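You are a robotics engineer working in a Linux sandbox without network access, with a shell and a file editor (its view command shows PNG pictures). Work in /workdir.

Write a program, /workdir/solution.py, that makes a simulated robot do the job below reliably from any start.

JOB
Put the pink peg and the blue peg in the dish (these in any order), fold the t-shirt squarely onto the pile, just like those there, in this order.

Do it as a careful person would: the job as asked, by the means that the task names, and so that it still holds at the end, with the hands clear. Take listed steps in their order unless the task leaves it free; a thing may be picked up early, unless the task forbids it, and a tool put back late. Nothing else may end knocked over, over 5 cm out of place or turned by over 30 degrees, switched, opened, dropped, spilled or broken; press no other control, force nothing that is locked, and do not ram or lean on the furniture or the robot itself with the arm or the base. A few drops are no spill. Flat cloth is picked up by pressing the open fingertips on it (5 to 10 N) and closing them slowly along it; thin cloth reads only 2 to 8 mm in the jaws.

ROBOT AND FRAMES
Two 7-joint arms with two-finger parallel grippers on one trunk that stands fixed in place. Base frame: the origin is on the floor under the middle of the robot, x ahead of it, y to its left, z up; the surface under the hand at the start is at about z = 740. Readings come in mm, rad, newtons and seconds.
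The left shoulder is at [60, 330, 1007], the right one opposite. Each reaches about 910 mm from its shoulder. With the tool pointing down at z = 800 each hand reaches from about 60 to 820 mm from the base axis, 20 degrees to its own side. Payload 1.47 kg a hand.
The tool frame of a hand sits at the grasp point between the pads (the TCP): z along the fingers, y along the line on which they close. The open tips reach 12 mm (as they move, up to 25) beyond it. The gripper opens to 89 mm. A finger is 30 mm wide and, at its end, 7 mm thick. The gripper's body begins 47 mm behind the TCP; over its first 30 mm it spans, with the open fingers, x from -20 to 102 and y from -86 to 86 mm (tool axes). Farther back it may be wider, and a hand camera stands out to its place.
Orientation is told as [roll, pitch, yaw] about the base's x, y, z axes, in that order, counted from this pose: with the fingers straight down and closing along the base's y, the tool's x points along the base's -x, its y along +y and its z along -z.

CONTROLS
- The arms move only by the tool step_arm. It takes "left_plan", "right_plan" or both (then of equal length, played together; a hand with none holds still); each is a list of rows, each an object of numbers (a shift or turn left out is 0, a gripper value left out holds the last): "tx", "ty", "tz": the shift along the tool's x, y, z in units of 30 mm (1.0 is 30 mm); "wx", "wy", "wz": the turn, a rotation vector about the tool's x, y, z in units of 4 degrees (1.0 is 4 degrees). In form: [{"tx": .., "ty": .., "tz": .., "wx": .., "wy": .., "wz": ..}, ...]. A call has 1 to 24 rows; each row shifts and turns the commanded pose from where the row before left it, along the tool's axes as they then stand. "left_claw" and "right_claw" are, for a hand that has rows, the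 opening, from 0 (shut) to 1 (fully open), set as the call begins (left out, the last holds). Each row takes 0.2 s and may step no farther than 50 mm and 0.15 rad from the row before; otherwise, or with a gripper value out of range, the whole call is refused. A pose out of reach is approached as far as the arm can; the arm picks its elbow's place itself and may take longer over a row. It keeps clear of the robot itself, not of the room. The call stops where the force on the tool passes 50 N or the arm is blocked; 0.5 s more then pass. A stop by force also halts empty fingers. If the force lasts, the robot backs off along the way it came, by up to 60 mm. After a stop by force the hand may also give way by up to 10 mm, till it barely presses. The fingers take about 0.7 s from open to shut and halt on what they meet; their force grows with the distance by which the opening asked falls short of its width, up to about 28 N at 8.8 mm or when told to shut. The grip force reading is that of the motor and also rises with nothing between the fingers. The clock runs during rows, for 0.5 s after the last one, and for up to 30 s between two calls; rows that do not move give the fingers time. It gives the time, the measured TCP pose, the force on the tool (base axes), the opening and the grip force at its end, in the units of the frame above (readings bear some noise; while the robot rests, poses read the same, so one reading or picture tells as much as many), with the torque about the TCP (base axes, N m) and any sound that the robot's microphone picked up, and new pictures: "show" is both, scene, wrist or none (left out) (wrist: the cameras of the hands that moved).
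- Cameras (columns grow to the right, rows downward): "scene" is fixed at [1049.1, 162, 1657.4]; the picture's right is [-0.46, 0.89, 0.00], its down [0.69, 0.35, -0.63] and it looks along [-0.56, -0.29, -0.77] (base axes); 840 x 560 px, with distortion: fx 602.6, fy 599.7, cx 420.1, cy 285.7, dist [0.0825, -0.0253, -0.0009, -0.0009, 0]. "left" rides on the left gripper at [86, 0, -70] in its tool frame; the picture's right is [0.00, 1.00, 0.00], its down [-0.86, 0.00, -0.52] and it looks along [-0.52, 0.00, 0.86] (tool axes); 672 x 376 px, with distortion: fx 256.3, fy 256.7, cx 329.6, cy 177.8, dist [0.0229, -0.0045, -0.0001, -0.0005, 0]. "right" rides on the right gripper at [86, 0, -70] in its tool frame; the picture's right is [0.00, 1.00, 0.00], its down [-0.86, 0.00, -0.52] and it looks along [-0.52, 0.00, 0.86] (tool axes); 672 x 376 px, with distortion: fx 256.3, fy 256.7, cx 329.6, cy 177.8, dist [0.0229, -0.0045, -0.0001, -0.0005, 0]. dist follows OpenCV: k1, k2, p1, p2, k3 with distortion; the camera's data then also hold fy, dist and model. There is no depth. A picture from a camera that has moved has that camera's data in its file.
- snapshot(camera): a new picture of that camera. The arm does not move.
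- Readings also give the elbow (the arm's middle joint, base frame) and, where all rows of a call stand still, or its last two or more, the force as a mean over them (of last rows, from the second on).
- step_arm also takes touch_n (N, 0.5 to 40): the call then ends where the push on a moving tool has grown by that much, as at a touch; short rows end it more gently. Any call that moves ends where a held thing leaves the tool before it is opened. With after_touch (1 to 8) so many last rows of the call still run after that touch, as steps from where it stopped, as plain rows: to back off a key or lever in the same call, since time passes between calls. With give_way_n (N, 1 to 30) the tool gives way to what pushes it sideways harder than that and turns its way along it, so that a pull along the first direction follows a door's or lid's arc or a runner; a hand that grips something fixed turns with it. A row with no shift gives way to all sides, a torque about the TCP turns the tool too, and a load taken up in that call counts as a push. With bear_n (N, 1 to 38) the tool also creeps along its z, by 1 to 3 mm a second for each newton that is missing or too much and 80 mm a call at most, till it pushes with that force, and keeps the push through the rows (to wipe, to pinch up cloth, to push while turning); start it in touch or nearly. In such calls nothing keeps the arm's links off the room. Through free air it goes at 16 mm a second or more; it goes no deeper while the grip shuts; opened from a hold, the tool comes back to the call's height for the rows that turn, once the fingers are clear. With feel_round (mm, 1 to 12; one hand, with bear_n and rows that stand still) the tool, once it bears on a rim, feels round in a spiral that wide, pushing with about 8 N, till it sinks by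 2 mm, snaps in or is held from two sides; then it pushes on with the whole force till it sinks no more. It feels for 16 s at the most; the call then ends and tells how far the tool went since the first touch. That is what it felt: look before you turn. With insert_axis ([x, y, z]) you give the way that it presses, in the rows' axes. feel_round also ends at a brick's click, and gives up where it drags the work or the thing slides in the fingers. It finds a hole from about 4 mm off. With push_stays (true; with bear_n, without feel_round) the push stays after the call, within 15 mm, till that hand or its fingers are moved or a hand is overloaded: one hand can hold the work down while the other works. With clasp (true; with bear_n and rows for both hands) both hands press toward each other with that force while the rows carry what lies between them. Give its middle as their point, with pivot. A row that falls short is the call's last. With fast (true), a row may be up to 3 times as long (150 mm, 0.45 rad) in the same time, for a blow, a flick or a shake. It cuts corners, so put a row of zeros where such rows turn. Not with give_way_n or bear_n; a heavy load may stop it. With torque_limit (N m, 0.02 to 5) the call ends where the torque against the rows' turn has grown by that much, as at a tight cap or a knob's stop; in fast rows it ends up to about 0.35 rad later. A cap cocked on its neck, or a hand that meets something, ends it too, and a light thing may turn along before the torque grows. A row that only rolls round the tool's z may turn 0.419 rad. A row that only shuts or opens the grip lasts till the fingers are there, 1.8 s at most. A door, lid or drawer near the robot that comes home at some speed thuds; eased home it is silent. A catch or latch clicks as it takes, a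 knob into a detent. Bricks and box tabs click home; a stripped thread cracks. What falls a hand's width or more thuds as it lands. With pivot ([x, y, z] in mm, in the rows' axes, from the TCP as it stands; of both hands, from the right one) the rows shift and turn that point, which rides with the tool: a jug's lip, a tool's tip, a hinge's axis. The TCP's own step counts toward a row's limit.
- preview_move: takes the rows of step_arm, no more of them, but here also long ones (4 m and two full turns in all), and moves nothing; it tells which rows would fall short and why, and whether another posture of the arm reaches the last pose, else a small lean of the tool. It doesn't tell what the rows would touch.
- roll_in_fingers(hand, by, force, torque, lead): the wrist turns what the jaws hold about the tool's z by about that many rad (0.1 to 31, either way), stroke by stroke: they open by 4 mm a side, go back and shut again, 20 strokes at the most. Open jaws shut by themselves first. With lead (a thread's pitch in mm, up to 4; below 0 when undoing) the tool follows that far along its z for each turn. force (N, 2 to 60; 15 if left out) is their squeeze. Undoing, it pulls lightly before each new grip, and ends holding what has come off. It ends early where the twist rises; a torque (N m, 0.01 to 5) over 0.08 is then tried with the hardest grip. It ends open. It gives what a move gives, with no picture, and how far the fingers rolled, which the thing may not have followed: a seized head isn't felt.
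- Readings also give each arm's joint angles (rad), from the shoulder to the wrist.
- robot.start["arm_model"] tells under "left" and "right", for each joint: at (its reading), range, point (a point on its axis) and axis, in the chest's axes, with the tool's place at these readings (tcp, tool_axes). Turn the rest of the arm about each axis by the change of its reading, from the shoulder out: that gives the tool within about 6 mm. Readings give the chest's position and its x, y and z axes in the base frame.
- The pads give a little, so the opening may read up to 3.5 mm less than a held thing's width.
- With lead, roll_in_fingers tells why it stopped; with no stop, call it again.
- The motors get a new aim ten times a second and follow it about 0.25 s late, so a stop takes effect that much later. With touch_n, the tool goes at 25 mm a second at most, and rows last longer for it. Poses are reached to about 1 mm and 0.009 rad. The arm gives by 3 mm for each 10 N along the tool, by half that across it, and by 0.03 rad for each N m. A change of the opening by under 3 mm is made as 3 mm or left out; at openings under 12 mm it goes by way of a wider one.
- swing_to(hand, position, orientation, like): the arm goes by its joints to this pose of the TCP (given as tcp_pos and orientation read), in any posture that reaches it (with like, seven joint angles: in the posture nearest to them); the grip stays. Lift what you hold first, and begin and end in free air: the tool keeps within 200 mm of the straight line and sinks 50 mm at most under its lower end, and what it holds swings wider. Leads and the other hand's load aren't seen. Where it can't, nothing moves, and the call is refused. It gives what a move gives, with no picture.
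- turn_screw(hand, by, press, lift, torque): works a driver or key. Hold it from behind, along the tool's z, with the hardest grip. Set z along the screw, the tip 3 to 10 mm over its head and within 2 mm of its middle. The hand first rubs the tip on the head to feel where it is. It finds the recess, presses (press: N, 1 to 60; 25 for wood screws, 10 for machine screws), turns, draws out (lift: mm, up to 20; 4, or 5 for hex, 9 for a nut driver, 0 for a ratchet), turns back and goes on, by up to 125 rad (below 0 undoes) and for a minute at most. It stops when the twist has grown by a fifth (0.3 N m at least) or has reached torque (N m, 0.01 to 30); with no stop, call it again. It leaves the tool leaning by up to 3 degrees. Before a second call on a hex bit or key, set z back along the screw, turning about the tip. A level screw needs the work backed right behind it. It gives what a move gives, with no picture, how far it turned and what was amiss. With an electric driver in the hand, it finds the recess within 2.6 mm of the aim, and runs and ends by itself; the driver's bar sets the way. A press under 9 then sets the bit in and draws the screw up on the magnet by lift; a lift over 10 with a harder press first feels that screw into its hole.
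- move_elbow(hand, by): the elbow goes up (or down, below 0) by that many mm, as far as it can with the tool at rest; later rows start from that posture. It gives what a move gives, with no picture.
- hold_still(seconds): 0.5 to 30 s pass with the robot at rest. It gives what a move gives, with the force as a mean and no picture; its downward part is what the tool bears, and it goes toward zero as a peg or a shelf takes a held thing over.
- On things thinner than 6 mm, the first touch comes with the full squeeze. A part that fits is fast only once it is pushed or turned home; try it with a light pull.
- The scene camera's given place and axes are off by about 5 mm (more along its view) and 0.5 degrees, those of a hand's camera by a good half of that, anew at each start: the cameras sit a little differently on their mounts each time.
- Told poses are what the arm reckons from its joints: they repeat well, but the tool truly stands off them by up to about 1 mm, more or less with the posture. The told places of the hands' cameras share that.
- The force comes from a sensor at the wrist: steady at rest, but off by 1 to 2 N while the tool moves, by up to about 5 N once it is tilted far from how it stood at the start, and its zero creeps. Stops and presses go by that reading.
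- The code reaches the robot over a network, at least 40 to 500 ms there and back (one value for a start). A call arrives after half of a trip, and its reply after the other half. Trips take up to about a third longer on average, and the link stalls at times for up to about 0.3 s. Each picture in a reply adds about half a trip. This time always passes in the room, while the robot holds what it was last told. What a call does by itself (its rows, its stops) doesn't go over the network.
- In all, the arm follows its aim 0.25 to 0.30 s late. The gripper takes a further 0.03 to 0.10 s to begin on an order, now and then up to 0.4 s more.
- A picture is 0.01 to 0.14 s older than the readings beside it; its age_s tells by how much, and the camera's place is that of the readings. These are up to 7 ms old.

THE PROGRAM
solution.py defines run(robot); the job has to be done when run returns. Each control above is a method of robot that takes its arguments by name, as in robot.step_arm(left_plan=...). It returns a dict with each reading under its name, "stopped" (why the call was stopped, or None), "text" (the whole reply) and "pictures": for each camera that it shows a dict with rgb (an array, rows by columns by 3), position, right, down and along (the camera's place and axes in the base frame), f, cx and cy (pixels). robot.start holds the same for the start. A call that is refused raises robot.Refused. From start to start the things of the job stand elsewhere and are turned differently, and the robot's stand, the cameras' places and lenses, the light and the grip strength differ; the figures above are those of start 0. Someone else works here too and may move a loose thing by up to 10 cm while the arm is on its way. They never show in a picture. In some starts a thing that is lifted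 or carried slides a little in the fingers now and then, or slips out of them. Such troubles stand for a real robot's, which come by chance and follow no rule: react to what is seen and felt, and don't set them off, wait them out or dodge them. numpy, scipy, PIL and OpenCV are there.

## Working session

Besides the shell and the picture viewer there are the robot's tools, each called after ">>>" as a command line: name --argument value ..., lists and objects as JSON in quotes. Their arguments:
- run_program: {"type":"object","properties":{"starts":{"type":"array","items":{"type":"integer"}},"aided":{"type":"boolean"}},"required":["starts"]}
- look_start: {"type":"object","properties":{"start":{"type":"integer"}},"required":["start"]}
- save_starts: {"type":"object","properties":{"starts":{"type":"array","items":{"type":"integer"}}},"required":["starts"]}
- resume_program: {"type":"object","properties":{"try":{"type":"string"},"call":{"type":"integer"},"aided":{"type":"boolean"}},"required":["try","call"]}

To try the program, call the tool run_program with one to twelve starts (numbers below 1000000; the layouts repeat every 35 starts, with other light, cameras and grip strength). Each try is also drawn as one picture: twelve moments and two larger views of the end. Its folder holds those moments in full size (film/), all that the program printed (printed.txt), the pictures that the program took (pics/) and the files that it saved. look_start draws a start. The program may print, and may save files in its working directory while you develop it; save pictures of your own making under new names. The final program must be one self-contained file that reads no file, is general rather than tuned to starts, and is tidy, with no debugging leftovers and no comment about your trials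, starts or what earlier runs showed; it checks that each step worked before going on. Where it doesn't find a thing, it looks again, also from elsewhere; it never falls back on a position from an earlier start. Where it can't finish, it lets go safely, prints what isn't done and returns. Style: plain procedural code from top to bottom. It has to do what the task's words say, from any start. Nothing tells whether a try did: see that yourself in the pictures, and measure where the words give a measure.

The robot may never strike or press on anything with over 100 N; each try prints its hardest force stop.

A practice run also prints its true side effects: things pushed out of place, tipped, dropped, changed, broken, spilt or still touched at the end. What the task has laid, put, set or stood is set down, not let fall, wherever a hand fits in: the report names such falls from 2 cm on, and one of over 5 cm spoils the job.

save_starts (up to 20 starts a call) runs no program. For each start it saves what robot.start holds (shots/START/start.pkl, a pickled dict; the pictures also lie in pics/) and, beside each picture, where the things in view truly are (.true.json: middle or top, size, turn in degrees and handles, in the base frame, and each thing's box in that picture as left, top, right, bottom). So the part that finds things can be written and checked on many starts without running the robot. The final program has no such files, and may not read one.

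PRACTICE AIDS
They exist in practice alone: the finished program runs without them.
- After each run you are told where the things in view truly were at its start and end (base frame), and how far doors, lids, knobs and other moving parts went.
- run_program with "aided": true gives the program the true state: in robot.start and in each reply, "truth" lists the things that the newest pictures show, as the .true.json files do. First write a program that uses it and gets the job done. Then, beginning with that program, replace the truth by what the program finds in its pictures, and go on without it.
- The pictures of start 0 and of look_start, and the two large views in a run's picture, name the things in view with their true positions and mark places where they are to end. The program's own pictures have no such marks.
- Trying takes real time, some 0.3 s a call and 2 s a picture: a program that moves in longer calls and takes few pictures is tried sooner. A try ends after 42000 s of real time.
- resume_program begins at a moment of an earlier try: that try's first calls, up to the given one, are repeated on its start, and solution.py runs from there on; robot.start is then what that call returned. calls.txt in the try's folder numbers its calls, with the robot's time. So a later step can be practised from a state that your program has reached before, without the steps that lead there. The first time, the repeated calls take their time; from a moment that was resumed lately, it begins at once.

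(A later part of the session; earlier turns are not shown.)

```bash
cd /workdir && cat final.sh mk.sh && wc -l src/*.py && cat src/a_motion.py src/b_see.py
```

```text
#!/bin/bash
cd /workdir; python - <<'PY'
import re
s='\n\n'.join(''.join(l for l in open('src/'+f) if not l.rstrip().endswith('#dev')).strip('\n')+'\n' for f in ('a_motion.py','b_see.py','c_pegs.py','d_cloth.py','e_shirt.py'))
s=re.sub(r'\n{4,}','\n\n\n',s)
open('solution.py','w').write(s)
PY
python -m py_compile solution.py && wc -l solution.py
#!/bin/bash
cd /workdir; ./build.sh src/a_motion.py src/b_see.py src/c_pegs.py src/d_cloth.py src/e_shirt.py ${1:-src/y_hook.py}
  276 src/a_motion.py
  140 src/b_see.py
  101 src/c_pegs.py
  192 src/d_cloth.py
  430 src/e_shirt.py
    2 src/y_hook.py
   36 src/z_dry.py
   88 src/z_exp8.py
    2 src/z_pegtest.py
    5 src/z_tuck.py
 1272 total
"""Puts both pegs in the dish, then spreads the t-shirt, folds it and lays it on the pile.

Lengths are in mm and angles in degrees, in the base frame. A pose is the vector
[x, y, z, heading, lean_x, lean_y]: the TCP, the direction in which the hand's camera
stands out, and how far the fingers lean away from straight down.
"""
import os, time, pickle  #dev
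import cv2
import numpy as np
from scipy import stats
from scipy.spatial.transform import Rotation

BOTH = ("left", "right")
OTHER = {"left": "right", "right": "left"}
OUTWARD = {"left": 1, "right": -1}
UPRIGHT = {"left": 0.0, "right": 0.0}
SHOULDER = {"left": np.array([60.0, 330.0, 1007.0]), "right": np.array([60.0, -330.0, 1007.0])}
UPPER_ARM, FOREARM, WRIST_REACH = 297.7, 351.2, 624.0
TOOL_DOWN = np.diag([-1.0, 1.0, -1.0])
FULL_OPENING = 89.0

TABLE = 740.0
CLEAR = TABLE + 165                     # a hand passes over everything on the table at this height
NEAR_LIMIT = 265.0                      # no cloth is laid nearer to the robot
CELL, CORNER, MAP_SIZE = 2.0, np.array([150.0, -1000.0]), (450, 1100)  # the grid of the table's maps

PILE_LENGTH, PILE_WIDTH, PILE_TOP = 229.0, 189.0, TABLE + 42
BODY_HALF = 160.0                       # half the width of the spread shirt's body
INSET = 9.0                             # how far inside its tip a sleeve is pinched
CREASE, HEM_CREASE = 89.0, 70.0         # the side creases' distance from the middle line
FOLD_AT = 237.0                         # the cross fold's distance from the collar
GRIP_HALF, TOE = 46.0, 11.0             # half the hands' distance on the packet, and their lean toward each other
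TOE_IN = 6.0                            # their further lean, which keeps the hanging flaps shut

PEG_GRIPS = [(35, 3), (35, 3), (26, 5), (26, 8), (35, 3)]  # opening and push; narrow ones fit beside the other peg
PACKET_GRIPS = [(44, 3.6), (52, 3.6), (52, 0.8)]           # opening, and the least thickness to be held

now = {}                                # the robot, its latest readings, and where the dish and the pegs were seen


def note(*a):  #dev
    with open("log.txt", "a") as f: print(*[np.round(x, 1).tolist() if isinstance(x, (np.ndarray, float)) else x for x in a], file=f)  #dev
def start_no(): return int(os.getcwd().split("start")[-1].split("_")[0])  #dev
def V(): return start_no() // 35 % 2  #dev
def W(): return start_no() // 70 % 2  #dev
def true(name): return now["truth"].get(name, {})  #dev
# ---------------------------------------------------------------- geometry

def wrap(angle):
    return (angle + 180) % 360 - 180


def bearing(v):
    return float(np.degrees(np.arctan2(v[1], v[0])))


def unit(angle):
    return np.array([np.cos(np.radians(angle)), np.sin(np.radians(angle))])


def length(v):
    return float(np.linalg.norm(v))


def corner_angle(a, b, opposite):
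    """A triangle's angle between its sides a and b, in rad."""
    return np.arccos((a ** 2 + b ** 2 - opposite ** 2) / (2 * a * b))


def tilt(lean):
    return Rotation.from_rotvec([lean[1], -lean[0], 0], degrees=True).as_matrix()


def tool_axes(heading, lean):
    return tilt(lean) @ Rotation.from_euler("z", heading - 180, degrees=True).as_matrix() @ TOOL_DOWN


def raised(pose, by):
    return pose + [0, 0, by, 0, 0, 0]


# ---------------------------------------------------------------- moving

def call(name, **arguments):
    """Calls one of the robot's controls and keeps its readings. A refusal counts as a stop."""
    t0 = time.time()  #dev
    try:
        reply = getattr(now["robot"], name)(**arguments)
    except now["robot"].Refused as refusal:
        note("REFUSED", name, arguments.get("hand"), arguments.get("position"), str(refusal)[:200])  #dev
        return {"stopped": str(refusal)}
    if "left_tcp_pos" in reply:
        now["reading"] = reply
    now["n"] += 1  #dev
    for t in reply.get("truth") or []: now["truth"][t["name"]] = t  #dev
    r = now["reading"]  #dev
    note("#%d %s t=%.1f real=%.0f" % (now["n"], name[:4], r["t"], time.time() - t0), *[f"{h[0]} {np.round(pose_of(h)).astype(int).tolist()} F{r[h + '_wrist_force']} w{r[h + '_gripper_width']}" for h in SHOULDER if h + "_plan" in arguments], (reply.get("stopped") or "")[:100], "PIC" if reply.get("pictures") else "")  #dev
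    return reply


def force_on(hand):
    return np.array(now["reading"][hand + "_wrist_force"], float)


def opening_of(hand):
    return now["reading"][hand + "_gripper_width"]


def pose_of(hand):
    """The measured pose, its heading unwound as the last joint stands."""
    reading = now["reading"]
    place = np.array(reading[hand + "_tcp_pos"], float)
    axes = Rotation.from_euler("xyz", reading[hand + "_orientation"]).as_matrix() @ TOOL_DOWN
    slant = np.degrees(np.arccos(np.clip(-axes[2, 2], -1, 1)))
    lean = slant * unit(bearing(axes[:, 2]))
    heading = bearing((tilt(lean).T @ axes)[:, 0])
    wound = bearing(place - SHOULDER[hand]) + OUTWARD[hand] * np.degrees(reading[hand + "_joint angles"][6])
    return np.array([*place, wound + wrap(heading - wound), *lean])


def make_pose(hand, place, heading, lean):
    """A pose with that heading, or the nearest one that doesn't wind the last joint past its stop."""
    arm = bearing(np.asarray(place) - SHOULDER[hand])
    return np.array([*place, np.clip(heading, arm - 170, arm + 170), *lean], float)


def wrist_of(hand, pose):
    """The wrist's distance out from the shoulder and its height over it."""
    fingers = tilt(pose[4:]) @ [0, 0, -1]
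    flange = pose[:3] - 247 * fingers - SHOULDER[hand]
    aside = flange - (flange @ fingers) * fingers
    wrist = flange - 76 * aside / length(aside)
    return length(wrist[:2]), wrist[2]


def overreach(hand, pose):
    """How far the wrist would be beyond the arm's reach (below 0: within it)."""
    return np.hypot(*wrist_of(hand, pose)) - WRIST_REACH


def cramp(hand, pose):
    """How much too close the wrist would come to the shoulder's axis (below 0: far enough)."""
    out, up = wrist_of(hand, pose)
    return 165 + 0.3 * max(0.0, up) - out


def higher(hand, pose, by):
    """The pose raised, and leaning farther out where the arm would not reach it otherwise."""
    pose = raised(pose, by)
    while overreach(hand, pose) > 5 and length(pose[4:]) < 75:
        pose[4:] += 2 * unit(bearing(pose[:3] - SHOULDER[hand]))
    return pose


def plain_posture(hand, pose):
    """Joint angles for the pose with the elbow straight above the arm's line."""
    out, up = wrist_of(hand, pose)
    span = min(np.hypot(out, up), UPPER_ARM + FOREARM - 1)
    arm = bearing(pose[:3] - SHOULDER[hand])
    shoulder = np.arctan2(out, up) - 0.177 - corner_angle(UPPER_ARM, span, FOREARM)
    elbow = 3.542 - corner_angle(UPPER_ARM, FOREARM, span)
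    wrist = np.pi - shoulder - elbow - np.radians(pose[4:] @ unit(arm))
    side = OUTWARD[hand]
    return [float(q) for q in (-side * np.radians(arm), shoulder, 0, elbow, 0, wrist, side * np.radians(pose[3] - arm))]


def tip_reach(opening):
    """How far the fingertips stand out beyond the TCP."""
    return float(np.interp(opening, [0, 18, 31, 45, 67, 89], [24.2, 25.1, 24.9, 23.6, 19.5, 12]))


def tips_at(hand, xy, z, heading, opening=0.0, level=False, toe=0.0):
    """The most upright pose with the fingertips at xy, z.

    `level` keeps both tips equally high; `toe` leans the fingers away from the camera's side.
    """
    away = bearing(np.asarray(xy) - SHOULDER[hand][:2])
    if level:
        away = heading if abs(wrap(heading - away)) < 90 else heading + 180

    def leaning(slant):
        lean = slant * unit(away) - toe * unit(heading)
        place = np.array([*xy, z]) - tool_axes(heading, lean)[:, 2] * tip_reach(opening)
        return make_pose(hand, place + [0, 0, 10 * np.sin(np.radians(length(lean)))], heading, lean)

    if cramp(hand, leaning(0)) > 0:
        fault, slants = cramp, np.arange(0, -36, -2.5)
    else:
        fault, slants = overreach, np.arange(0, 56 if z < TABLE + 150 else 76, 2.5)
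    return min(map(leaning, slants), key=lambda pose: max(0.0, fault(hand, pose)))


def jaw_heading(hand, xy, closing, near=None):
    """Of the two headings that close the jaws along `closing`, the one nearer to `near` or to the arm's line."""
    if near is None:
        near = bearing(np.asarray(xy) - SHOULDER[hand][:2])
    return near + wrap(2 * (closing + 90 - near)) / 2


def move(paths, step=45.0, opening=None, **options):
    """Takes the hands through their poses together, in rows of at most `step`. True if they arrive."""
    paths = {hand: np.atleast_2d(path) for hand, path in paths.items()}
    stations = {hand: [pose_of(hand)] for hand in paths}
    for hand in paths:
        if force_on(hand)[2] > 2.5:
            stations[hand][0][2] -= 0.3 * force_on(hand)[2]  # rows begin at the aim, which lies below a pressing hand
    for goals in zip(*paths.values()):
        legs = [goal - stations[hand][-1] for hand, goal in zip(paths, goals)]
        count = max(max(length(leg[:3]) / step, (abs(leg[3]) + length(leg[4:])) / 7.8) for leg in legs)
        count = max(1, int(np.ceil(count)))
        for hand, leg in zip(paths, legs):
            begin = stations[hand][-1]
            stations[hand] += [begin + leg * k / count for k in range(1, count + 1)]
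    rows = {hand: [] for hand in paths}
    for hand, poses in stations.items():
        for a, b in zip(poses, poses[1:]):
            axes = tool_axes(a[3], a[4:])
            turn = Rotation.from_matrix(axes.T @ tool_axes(b[3], b[4:])).as_rotvec(degrees=True)
            values = [*(axes.T @ (b[:3] - a[:3]) / 30), *(turn / 4)]
            rows[hand].append(dict(zip(("tx", "ty", "tz", "wx", "wy", "wz"), map(float, values))))
    if opening is not None:
        options.update({hand + "_claw": min(1.0, opening / FULL_OPENING) for hand in paths})
    for first in range(0, len(rows[hand]), 24):
        reply = call("step_arm", **{hand + "_plan": rows[hand][first:first + 24] for hand in paths}, **options)
        if reply["stopped"]:
            return False
    for h in paths:  #dev
        if length(pose_of(h)[:3] - paths[h][-1][:3]) > 8: note("   SHORT", h, paths[h][-1], pose_of(h), now["reading"][h + "_joint angles"])  #dev
    return all(length(pose_of(hand)[:3] - paths[hand][-1][:3]) < 15 for hand in paths)


def set_jaws(hands, opening):
    call("step_arm", **{hand + "_plan": [{"tx": 0.0}] for hand in hands},
         **{hand + "_claw": opening / FULL_OPENING for hand in hands})


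def lift(hands, by):
    move({hand: higher(hand, pose_of(hand), by) for hand in hands})


def feel_down(hand, lowest, force=3.0):
    """Lowers the hand till it touches, at most to the pose `lowest`."""
    move({hand: lowest}, step=5, touch_n=force)


def swing(hand, goal):
    """Takes an empty hand clear of the table and on to the pose, the arm ending in its plain posture.

    A hand that is hemmed in first draws back in a straight line toward its own side.
    """
    if length(pose_of(hand) - goal) < 8:
        return True
    if pose_of(hand)[2] < CLEAR - 30:
        lift([hand], CLEAR - pose_of(hand)[2])
    orientation = Rotation.from_matrix(tool_axes(goal[3], goal[4:]) @ TOOL_DOWN).as_euler("xyz")
    for _ in range(4):
        if pose_of(hand)[2] >= CLEAR - 30 and not call(
                "swing_to", hand=hand, position=goal[:3].tolist(), orientation=orientation.tolist(),
                like=plain_posture(hand, goal))["stopped"]:
            return length(pose_of(hand)[:3] - goal[:3]) < 15
        back = np.array([450, 250 * OUTWARD[hand], CLEAR + 150]) - pose_of(hand)[:3]
        move({hand: pose_of(hand) + [*(back * min(1, 100 / length(back))), 0, 0, 0]})
    return False


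def approach(hand, pose):
    """Brings an empty hand to stand above the pose."""
    return swing(hand, higher(hand, pose, max(0.0, CLEAR - pose[2])))


def park(hand):
    """Takes a hand out to its own side, away from the other hand and its camera's view."""
    side = OUTWARD[hand]
    swing(hand, make_pose(hand, [400, 680 * side, 1020], 45 * side, [0, 0]))


# ---------------------------------------------------------------- seeing

def to_table(cells):
    return np.asarray(cells, float) * CELL + CORNER


def view_pose(hand, xy, height):
    """A pose from which the hand's camera looks straight down on xy, or as nearly so as the arm reaches."""
    place = np.array([max(xy[0] - 65, 290), xy[1]])
    for slant in np.arange(31, 56, 1.0):
        pose = make_pose(hand, [*place, TABLE + height], 0, [slant, 0])
        if overreach(hand, pose) <= 0:
            break
        place = place - 12 * unit(bearing(place - SHOULDER[hand][:2]))
    return pose


def picture(camera):
    """A new picture, with each pixel's colour relative to the table's: log red/green, log blue/green, log green."""
    shot = dict(call("snapshot", camera=camera)["pictures"][camera])
    now["shot"] = shot  #dev
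    return with_tints(shot)  #dev
def with_tints(shot):  #dev
    logs = np.log(cv2.GaussianBlur(shot["rgb"].astype(np.float32), (0, 0), 0.7) + 6)
    tints = np.dstack([logs[..., 0] - logs[..., 1], logs[..., 2] - logs[..., 1], logs[..., 1]])
    seen = flatten(shot, tints, TABLE)[::4, 20:380:4].reshape(-1, 3)
    seen = seen[np.isfinite(seen[:, 0])]
    wood = np.array([0.15, -0.28, 5.1])
    for spread in (0.22, 0.12, 0.08):
        close = (np.abs(seen - wood) < [spread, spread, 3 * spread]).all(axis=1)
        if close.sum() > 30:
            wood = np.median(seen[close], axis=0)
    shot["tints"] = (tints - wood).astype(np.float32)
    return shot


def flatten(shot, image, z):
    """The image as a map of the level plane at z (columns along x, rows along y); nan where unseen."""
    x, y = np.meshgrid(*[CORNER[k] + CELL * np.arange(MAP_SIZE[k], dtype=np.float32) for k in (0, 1)])
    offset = np.dstack([x, y, np.full_like(x, z)]) - np.float32(shot["position"])
    u, v, depth = (offset @ np.float32(shot[axis]) for axis in ("right", "down", "along"))
    u, v = u / np.maximum(depth, 1), v / np.maximum(depth, 1)
    square = np.minimum(u * u + v * v, 3)
    k1, k2, p1, p2, k3 = shot.get("dist", [0] * 5)
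    radial = 1 + square * (k1 + square * (k2 + square * k3))
    column = shot["cx"] + shot["f"] * (u * radial + 2 * p1 * u * v + p2 * (square + 2 * u * u))
    row = shot["cy"] + shot.get("fy", shot["f"]) * (v * radial + p1 * (square + 2 * v * v) + 2 * p2 * u * v)
    column[square >= 3] = -10
    return cv2.remap(image, column.astype(np.float32), row.astype(np.float32), cv2.INTER_LINEAR,
                     borderValue=(np.nan,) * 3)


def colour_mask(shot, colour, z):
    """Maps of where the plane at z has that colour, and of where it is out of sight."""
    tints = flatten(shot, shot["tints"], z)
    red, blue, light = tints[..., 0], tints[..., 1], tints[..., 2]
    mask = {"red": (red > 0.24) & (blue > -0.12) & (blue < 0.12 + 0.45 * red),
            "pink": (red > 0.18) & (blue > 0.17 + 0.35 * red),
            "blue": (red < -0.3) & (blue > 0.48) & (blue > 0.15 - 0.6 * red),
            "green": (red < -0.24) & (blue < 0.15 - 0.6 * red) & (light > -1.3),
            "yellow": (blue < -0.27) & (red < 0.14) & (red > -0.2) & (light > -0.8)}[colour]
    return mask.astype(np.uint8), np.isnan(red)


def patches(shot, colour, z, least):
    """The patches of that colour from `least` mm² on, the largest first."""
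    mask, unseen = colour_mask(shot, colour, z)
    mask = cv2.medianBlur(mask, 3)
    mask = cv2.morphologyEx(mask, cv2.MORPH_CLOSE, np.ones((5, 5)))
    unseen = cv2.dilate(unseen.astype(np.uint8), np.ones((5, 5)), borderValue=1)
    found = []
    for contour in cv2.findContours(mask, cv2.RETR_EXTERNAL, cv2.CHAIN_APPROX_NONE)[0]:
        area = cv2.contourArea(contour) * CELL ** 2
        if area >= least:
            outline = to_table(contour[:, 0])
            middle, sides, angle = cv2.minAreaRect(outline.astype(np.float32))
            found.append({"outline": outline, "area": area, "middle": np.array(middle),
                          "long": max(sides) + CELL, "short": min(sides) + CELL,
                          "axis": (angle if sides[0] > sides[1] else angle + 90) % 180,
                          "cut": bool(unseen[contour[:, 0, 1], contour[:, 0, 0]].any())})
    return sorted(found, key=lambda patch: -patch["area"])


def distance_inside(patch, xy):
    return cv2.pointPolygonTest(patch["outline"].astype(np.float32), tuple(map(float, xy)), True)


def see_peg(shot, colour):
    piles = patches(shot, "yellow", TABLE + 20, 8000)
    for patch in patches(shot, colour, TABLE + 16, 500):
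        if (70 < patch["long"] < 135 and patch["short"] < 36 and not patch["cut"]
                and all(distance_inside(pile, patch["middle"]) < -40 for pile in piles)):
            return patch
    return None


def see_dish(shot):
    for patch in patches(shot, "green", TABLE + 40, 3500):
        if 125 < patch["long"] < 200 and 70 < patch["short"] < 135 and not patch["cut"]:
            return patch
    return None


def see_pile(shot):
    for patch in patches(shot, "yellow", TABLE + 38, 25000):
        if patch["long"] < 290 and patch["area"] > 0.75 * patch["long"] * patch["short"] and not patch["cut"]:
            return patch
    return None


def look(xy, height=480):
    """A picture of the table about xy, with the other arm out of the way."""
    hand = nearer_hand(xy)
    park(OTHER[hand])
    swing(hand, view_pose(hand, xy, height))
    if opening_of(hand) < FULL_OPENING - 5:
        set_jaws([hand], FULL_OPENING)
    return picture(hand)


def nearer_hand(xy):
    return "left" if xy[1] > 0 else "right"


def search(see, hint):
    """Looks for a thing about `hint` and then over the whole table. Gives what `see` finds, or None."""
    places = [(480, y) for y in (400, -400, 0, 700, -650)] + [(720, y) for y in (-400, 400, 0)]
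    for xy in [hint] + sorted(places, key=lambda place: length(np.subtract(place, hint))):
        found = see(look(xy))
        if found is not None:
            return found
    return see(picture("scene"))


def dump(tag, xy):  #dev
    shot = now["shot"]; now["k"] = now.get("k", 0) + 1; c = int((xy[1] + 1000) / 2); c = min(max(c, 150), 950)  #dev
    im = np.nan_to_num(flatten(shot, shot["rgb"].astype("f4"), 785 if tag[0] == "p" else 745)[c - 150:c + 150, 10:350]).astype("u1")  #dev
    cv2.imwrite("x_%s_%02d.png" % (tag, now["k"]), cv2.flip(cv2.transpose(im), -1)[..., ::-1])  #dev
    t = true("red t-shirt")  #dev
    note("LOOK", tag, now["k"], *([np.array(t["own_corners"]).astype(int), np.array(t["neck"]).astype(int), t["lies_open"], t["top_z"]] if t else []))  #dev
```

```bash
cd /workdir && cat src/c_pegs.py src/d_cloth.py
```

```text
# ---------------------------------------------------------------- the pegs

def hover_over(hand, thing, see, height, opening):
    """Follows a thing till the hand stands over it, headed along it, and the camera confirms its place."""
    for _ in range(4):
        heading = jaw_heading(hand, thing["middle"], thing["axis"] + 90)
        lean = tips_at(hand, thing["middle"], TABLE + height, heading, opening, level=True)[4:]
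        pose = tips_at(hand, thing["middle"] - 1.2 * lean, TABLE + height, heading, opening, level=True)
        if holds_peg(hand) or length(pose_of(hand) - pose) < 60:
            move({hand: pose})
        else:
            swing(hand, pose)
        seen = see(picture(hand))
        if seen is None:
            return None
        steady = length(seen["middle"] - thing["middle"]) < 15 and abs(wrap(2 * (seen["axis"] - thing["axis"]))) < 24
        thing = seen
        if steady:
            return thing
    return None


def holds_peg(hand):
    return 9 < opening_of(hand) < 24


def pick_peg(hand, peg, colour, opening, force):
    """True if the hand ends with the peg lifted."""
    park(OTHER[hand])
    set_jaws([hand], opening)
    peg = hover_over(hand, peg, lambda shot: see_peg(shot, colour), 120, opening)
    if peg is None:
        return False
    note("PEG", colour, peg["middle"], peg["axis"], peg["long"], peg["short"], true(colour + " peg").get("centre"), true(colour + " peg").get("yaw"))  #dev
    heading = jaw_heading(hand, peg["middle"], peg["axis"] + 90, near=pose_of(hand)[3])
    grasp = tips_at(hand, peg["middle"], TABLE, heading, opening, level=True)
    move({hand: [raised(grasp, 60), raised(grasp, 30)]})
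    feel_down(hand, raised(grasp, -4), force)
    height = pose_of(hand)[2] - grasp[2]
    if height < 17:
        lift([hand], 2.5 if height < 10 else 0.5)
        set_jaws([hand], 0)
        if not holds_peg(hand):
            set_jaws([hand], opening)
    lift([hand], 110)
    return holds_peg(hand)


def place_peg(hand, dish, aside):
    """Sets the held peg down in the dish, `aside` from its middle line. False if the dish isn't there."""
    dish = hover_over(hand, dish, see_dish, 170, 16)
    if dish is None:
        return False
    note("DISH", dish["middle"], dish["axis"], dish["long"], dish["short"], true("dish").get("centre"), true("dish").get("yaw"))  #dev
    if holds_peg(hand):
        across = unit(dish["axis"] + 90)
        spot = dish["middle"] + aside * across * np.sign(across @ unit(now["dish_side"]))
        heading = jaw_heading(hand, spot, dish["axis"] + 90, near=pose_of(hand)[3])
        set_down(hand, tips_at(hand, spot, TABLE, heading, 16, level=True))
    return True


def set_down(hand, floor):
    move({hand: [raised(floor, 80), raised(floor, 50)]})
    feel_down(hand, raised(floor, -4))
    set_jaws([hand], 25)
    lift([hand], 110)


def peg_in_dish(peg, dish):
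    ends = [peg["middle"] + k * 40 * unit(peg["axis"]) - dish["middle"] for k in (-1, 1)]
    return all(abs(end @ unit(dish["axis"])) < 72 and abs(end @ unit(dish["axis"] + 90)) < 42 for end in ends)


def put_peg_in_dish(colour, aside):
    """True once the peg is seen lying in the dish."""
    for grip in (*PEG_GRIPS, None):
        dish = search(see_dish, now["dish"])
        if dish is None:
            return False
        now["dish"] = dish["middle"]
        now.setdefault("dish_side", dish["axis"] + 90)
        see = lambda shot: see_peg(shot, colour)
        peg = see(picture(nearer_hand(dish["middle"]))) or search(see, dish["middle"] - [150, 0])
        if peg is None:
            return False
        now["mat"].setdefault(colour, peg["middle"])
        if peg_in_dish(peg, dish):
            return True
        hand = nearer_hand((peg["middle"] + dish["middle"]) / 2)
        if grip and pick_peg(hand, peg, colour, *grip) and not place_peg(hand, dish, aside):
            move({hand: view_pose(hand, dish["middle"], 420)})
            dish = see_dish(picture(hand))
            if dish is None or not place_peg(hand, dish, aside):
                heading = jaw_heading(hand, peg["middle"], peg["axis"] + 90)
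                back = tips_at(hand, peg["middle"], TABLE, heading, 16, level=True)
                move({hand: raised(back, 130)})
                set_down(hand, back)
    return False


# ---------------------------------------------------------------- handling cloth

def tips_of(hand):
    pose = pose_of(hand)
    return pose[:3] + tool_axes(pose[3], pose[4:])[:, 2] * tip_reach(opening_of(hand))


def holds_cloth(hands, least=0.8):
    return all(opening_of(hand) > least for hand in hands)


def pinch_pose(hand, xy, heading, opening, toe):
    """The pose for a pinch, turned from the heading where that spares the hand much leaning."""
    poses = {turn: tips_at(hand, xy, TABLE, heading + turn, opening, True, toe) for turn in range(-40, 41, 10)}
    strain = lambda pose: max(length(pose[4:]) - 20, 0) + max(overreach(hand, pose), 0)
    return poses[min(poses, key=lambda turn: abs(turn) / 2 + strain(poses[turn]))]


def pinch(grips, opening=44.0, thick=15.0, toes=UPRIGHT):
    """Pinches the cloth; grips gives each hand's place and heading. True if every hand holds some."""
    lowest = {hand: pinch_pose(hand, xy, heading, opening, toes[hand]) for hand, (xy, heading) in grips.items()}
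    for hand in BOTH:
        if hand not in grips:
            park(hand)
    if not all(approach(hand, lowest[hand]) for hand in sorted(grips, key=lambda hand: -pose_of(hand)[2])):
        return False
    move({hand: [higher(hand, pose, thick + 45), higher(hand, pose, thick)] for hand, pose in lowest.items()},
         step=35, opening=opening)
    if now["reading"]["stopped"]:
        return False
    for hand, pose in lowest.items():
        feel_down(hand, raised(pose, -6))
    lift(grips, -2)
    set_jaws(grips, 0)
    return holds_cloth(grips)


def carry(routes, headings=None, toes=UPRIGHT, **options):
    """Takes the fingertips through the points (x, y, z) of each hand's route."""
    headings = headings or {hand: pose_of(hand)[3] for hand in routes}
    return move({hand: [tips_at(hand, point[:2], point[2], headings[hand], toe=toes[hand]) for point in route]
                 for hand, route in routes.items()}, **options)


def let_go(hands, onward=(0, 0), opening=34.0):
    """Opens, strokes the pinched edge flat along `onward` and rises."""
    set_jaws(hands, opening)
    stroke = np.array([*onward, 3, 0, 0, 0])
    move({hand: [higher(hand, pose_of(hand) + share * stroke, by) for share, by in ((1, 0), (1.3, 40), (1.3, 115))]
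          for hand in hands}, step=40)


def gable(hand, goal, rest):
    """The route that turns a pinched edge over and lays it at the goal, `rest` above the table."""
    begin = tips_of(hand)[:2]
    peak = 0.4 * length(goal - begin)
    return np.array([[*(begin + share * (goal - begin)), TABLE + rest + height * peak]
                     for share, height in ((0.1, 0.4), (0.4, 0.95), (0.6, 0.95), (0.88, 0.42), (1, 0))])


# ---------------------------------------------------------------- measuring the shirt

def place_in(frame, along, across):
    """A frame is an origin and an angle; `along` runs from the collar toward the hem, `across` to the left."""
    return frame[0] + along * unit(frame[1]) + across * unit(frame[1] + 90)


def seen_from(frame, points):
    return (np.asarray(points) - frame[0]) @ np.array([unit(frame[1]), unit(frame[1] + 90)]).T


def side_routes(frame, stations):
    """Routes for both hands from stations (along, half their distance, height)."""
    return {hand: [[*place_in(frame, along, side * half), z] for along, half, z in stations]
            for hand, side in OUTWARD.items()}


def side_headings(frame):
    return {hand: frame[1] + 90 * side for hand, side in OUTWARD.items()}


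def spans(points, axis, stations):
    """The outline's least and greatest coordinate on `axis` at each station of the other axis."""
    bands = [points[np.abs(points[:, 1 - axis] - station) < 3, axis] for station in stations]
    return np.array([(band.min(), band.max()) if len(band) else (0, 0) for band in bands])


def side_edge(frame, outline, side, stations):
    """How far out the outline reaches on that side (1 left, -1 right) at each station along the frame."""
    return side * spans(seen_from(frame, outline), 1, stations)[:, max(side, 0)]


def ends_of(frame, outline):
    """Where the outline begins along the frame, and where the middle part of its other end lies."""
    points = seen_from(frame, outline)
    return points[:, 0].min(), np.median(spans(points, 0, np.linspace(-70, 70, 9))[:, 1])


def shifted(frame, stations, offsets):
    """The frame moved onto the line that best fits the sideways offsets at these stations."""
    slope, offset = stats.theilslopes(offsets, stations, method="joint")[:2]
    return place_in(frame, 0, offset), frame[1] + np.degrees(np.arctan(slope))


def centred(frame, outline, first, last):
    """The frame moved onto the outline's middle line between two stations along it."""
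    stations = np.linspace(first, last, 15)
    for _ in range(2):
        frame = shifted(frame, stations, spans(seen_from(frame, outline), 1, stations).mean(axis=1))
    return frame


def outermost(outline, direction):
    return outline[np.argmax(outline @ unit(direction))]


def far_corners(outline):
    """The two points of the outline that lie farthest apart, the left one first."""
    hull = cv2.convexHull(outline.astype(np.float32))[:, 0]
    gaps = np.linalg.norm(hull[:, None] - hull, axis=2)
    ends = hull[list(np.unravel_index(gaps.argmax(), gaps.shape))].astype(float)
    return ends[np.argsort(-ends @ unit(110))]


def corner_grip(hand, outline, corner, inset):
    """The place just inside a corner of the outline, and a heading as nearly along the corner as the arm allows."""
    near = outline[np.linalg.norm(outline - corner, axis=1) < 35]
    pointing = bearing(corner - near.mean(axis=0))
    xy = corner - inset * unit(pointing)
    arm = bearing(xy - SHOULDER[hand][:2])
    turn = wrap(pointing - arm - 40) + 40
    if reach_to(hand, xy) > 725 and abs(turn) < 90:
        freedom = np.interp(reach_to(hand, xy), [725, 770], [60, 25])
        turn = np.clip(turn, -freedom, freedom)
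    return xy, arm + turn


def see_shirt(shot, z=TABLE + 5):
    for patch in patches(shot, "red", z, 15000):
        if not patch["cut"]:
            return patch
    return None


def find_shirt(hint):
    """The shirt's outline, or None."""
    shirt = search(see_shirt, hint)
    dump(now["tag"], hint)  #dev
    return None if shirt is None else shirt["outline"]


def gap_to(box, points):
    """The distance of points from a box-shaped thing (below 0 inside it)."""
    beyond = np.abs(seen_from((box["middle"], box["axis"]), points)) - [box["long"] / 2, box["short"] / 2]
    return np.linalg.norm(np.maximum(beyond, 0), axis=-1) + np.minimum(beyond.max(axis=-1), 0)


def choose_frame(pile, dish, room, grips):
    """Where work has most room between the other things while both hands reach it.

    `room` lists points (along, across, clearance) and `grips` points (along, across, reach) of the left half.
    """
    room = np.array([(along, side * across, need) for side in (1, -1) for along, across, need in room])
    origins = np.array([(x, y) for x in range(400, 600, 10) for y in range(-400, 700, 10)], float)
    beyond_pile = (origins[:, 1] - pile["middle"][1]) * (dish["middle"][1] - pile["middle"][1]) <= 0
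    mat = np.mean(list(now["mat"].values()) or [dish["middle"]], axis=0)
    excess = lambda values: (np.maximum(values, 0) ** 2).sum(axis=1)
    choices = []
    for angle in range(-25, 26, 5):
        axes = np.array([unit(angle), unit(angle + 90)])
        spots = origins[:, None] + room[:, :2] @ axes
        cost = 1e7 * beyond_pile + 0.1 * angle ** 2 + 0.001 * origins[:, 1] ** 2 + 0.01 * (origins[:, 0] - 450) ** 2
        cost += excess(room[:, 2] + 15 - gap_to(pile, spots)) + excess(room[:, 2] - gap_to(dish, spots))
        cost += 0.02 * excess(80 - np.linalg.norm(spots - mat, axis=2)) + excess(NEAR_LIMIT - spots[..., 0])
        for hand, side in OUTWARD.items():
            spots = origins[:, None] + (np.array(grips)[:, :2] * [1, side]) @ axes
            reach = np.linalg.norm(spots - SHOULDER[hand][:2], axis=2)
            cost += 0.3 * (excess(reach - np.array(grips)[:, 2]) + excess(200 - reach))
        choices.append((cost.min(), origins[cost.argmin()], angle))
    note("FRAME", *min(choices, key=lambda choice: choice[0]))  #dev
    return min(choices, key=lambda choice: choice[0])[1:]


def choose_frames(pile, dish):
    """The places for laying the shirt down by its sleeves and by its hem."""
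    body = [(along, across, 22) for along in range(-100, 151, 50) for across in (30, 95, 160)]
    hands = [(along, 240, 25) for along in (-135, -95, -55)] + [(150, 160, 45)]
    ends = [(-215, 60, 20), (-185, 150, 20), (-95, 235, 40), (-35, 195, 25),
            (225, 30, 22), (225, 95, 22), (215, 160, 50)]
    return (choose_frame(pile, dish, body + hands, [(150, 140, 725), (290, 230, 790), (-100, 230, 725)]),
            choose_frame(pile, dish, body + ends, [(205, 150, 735), (220, 60, 760), (-240, 140, 760)]))
```

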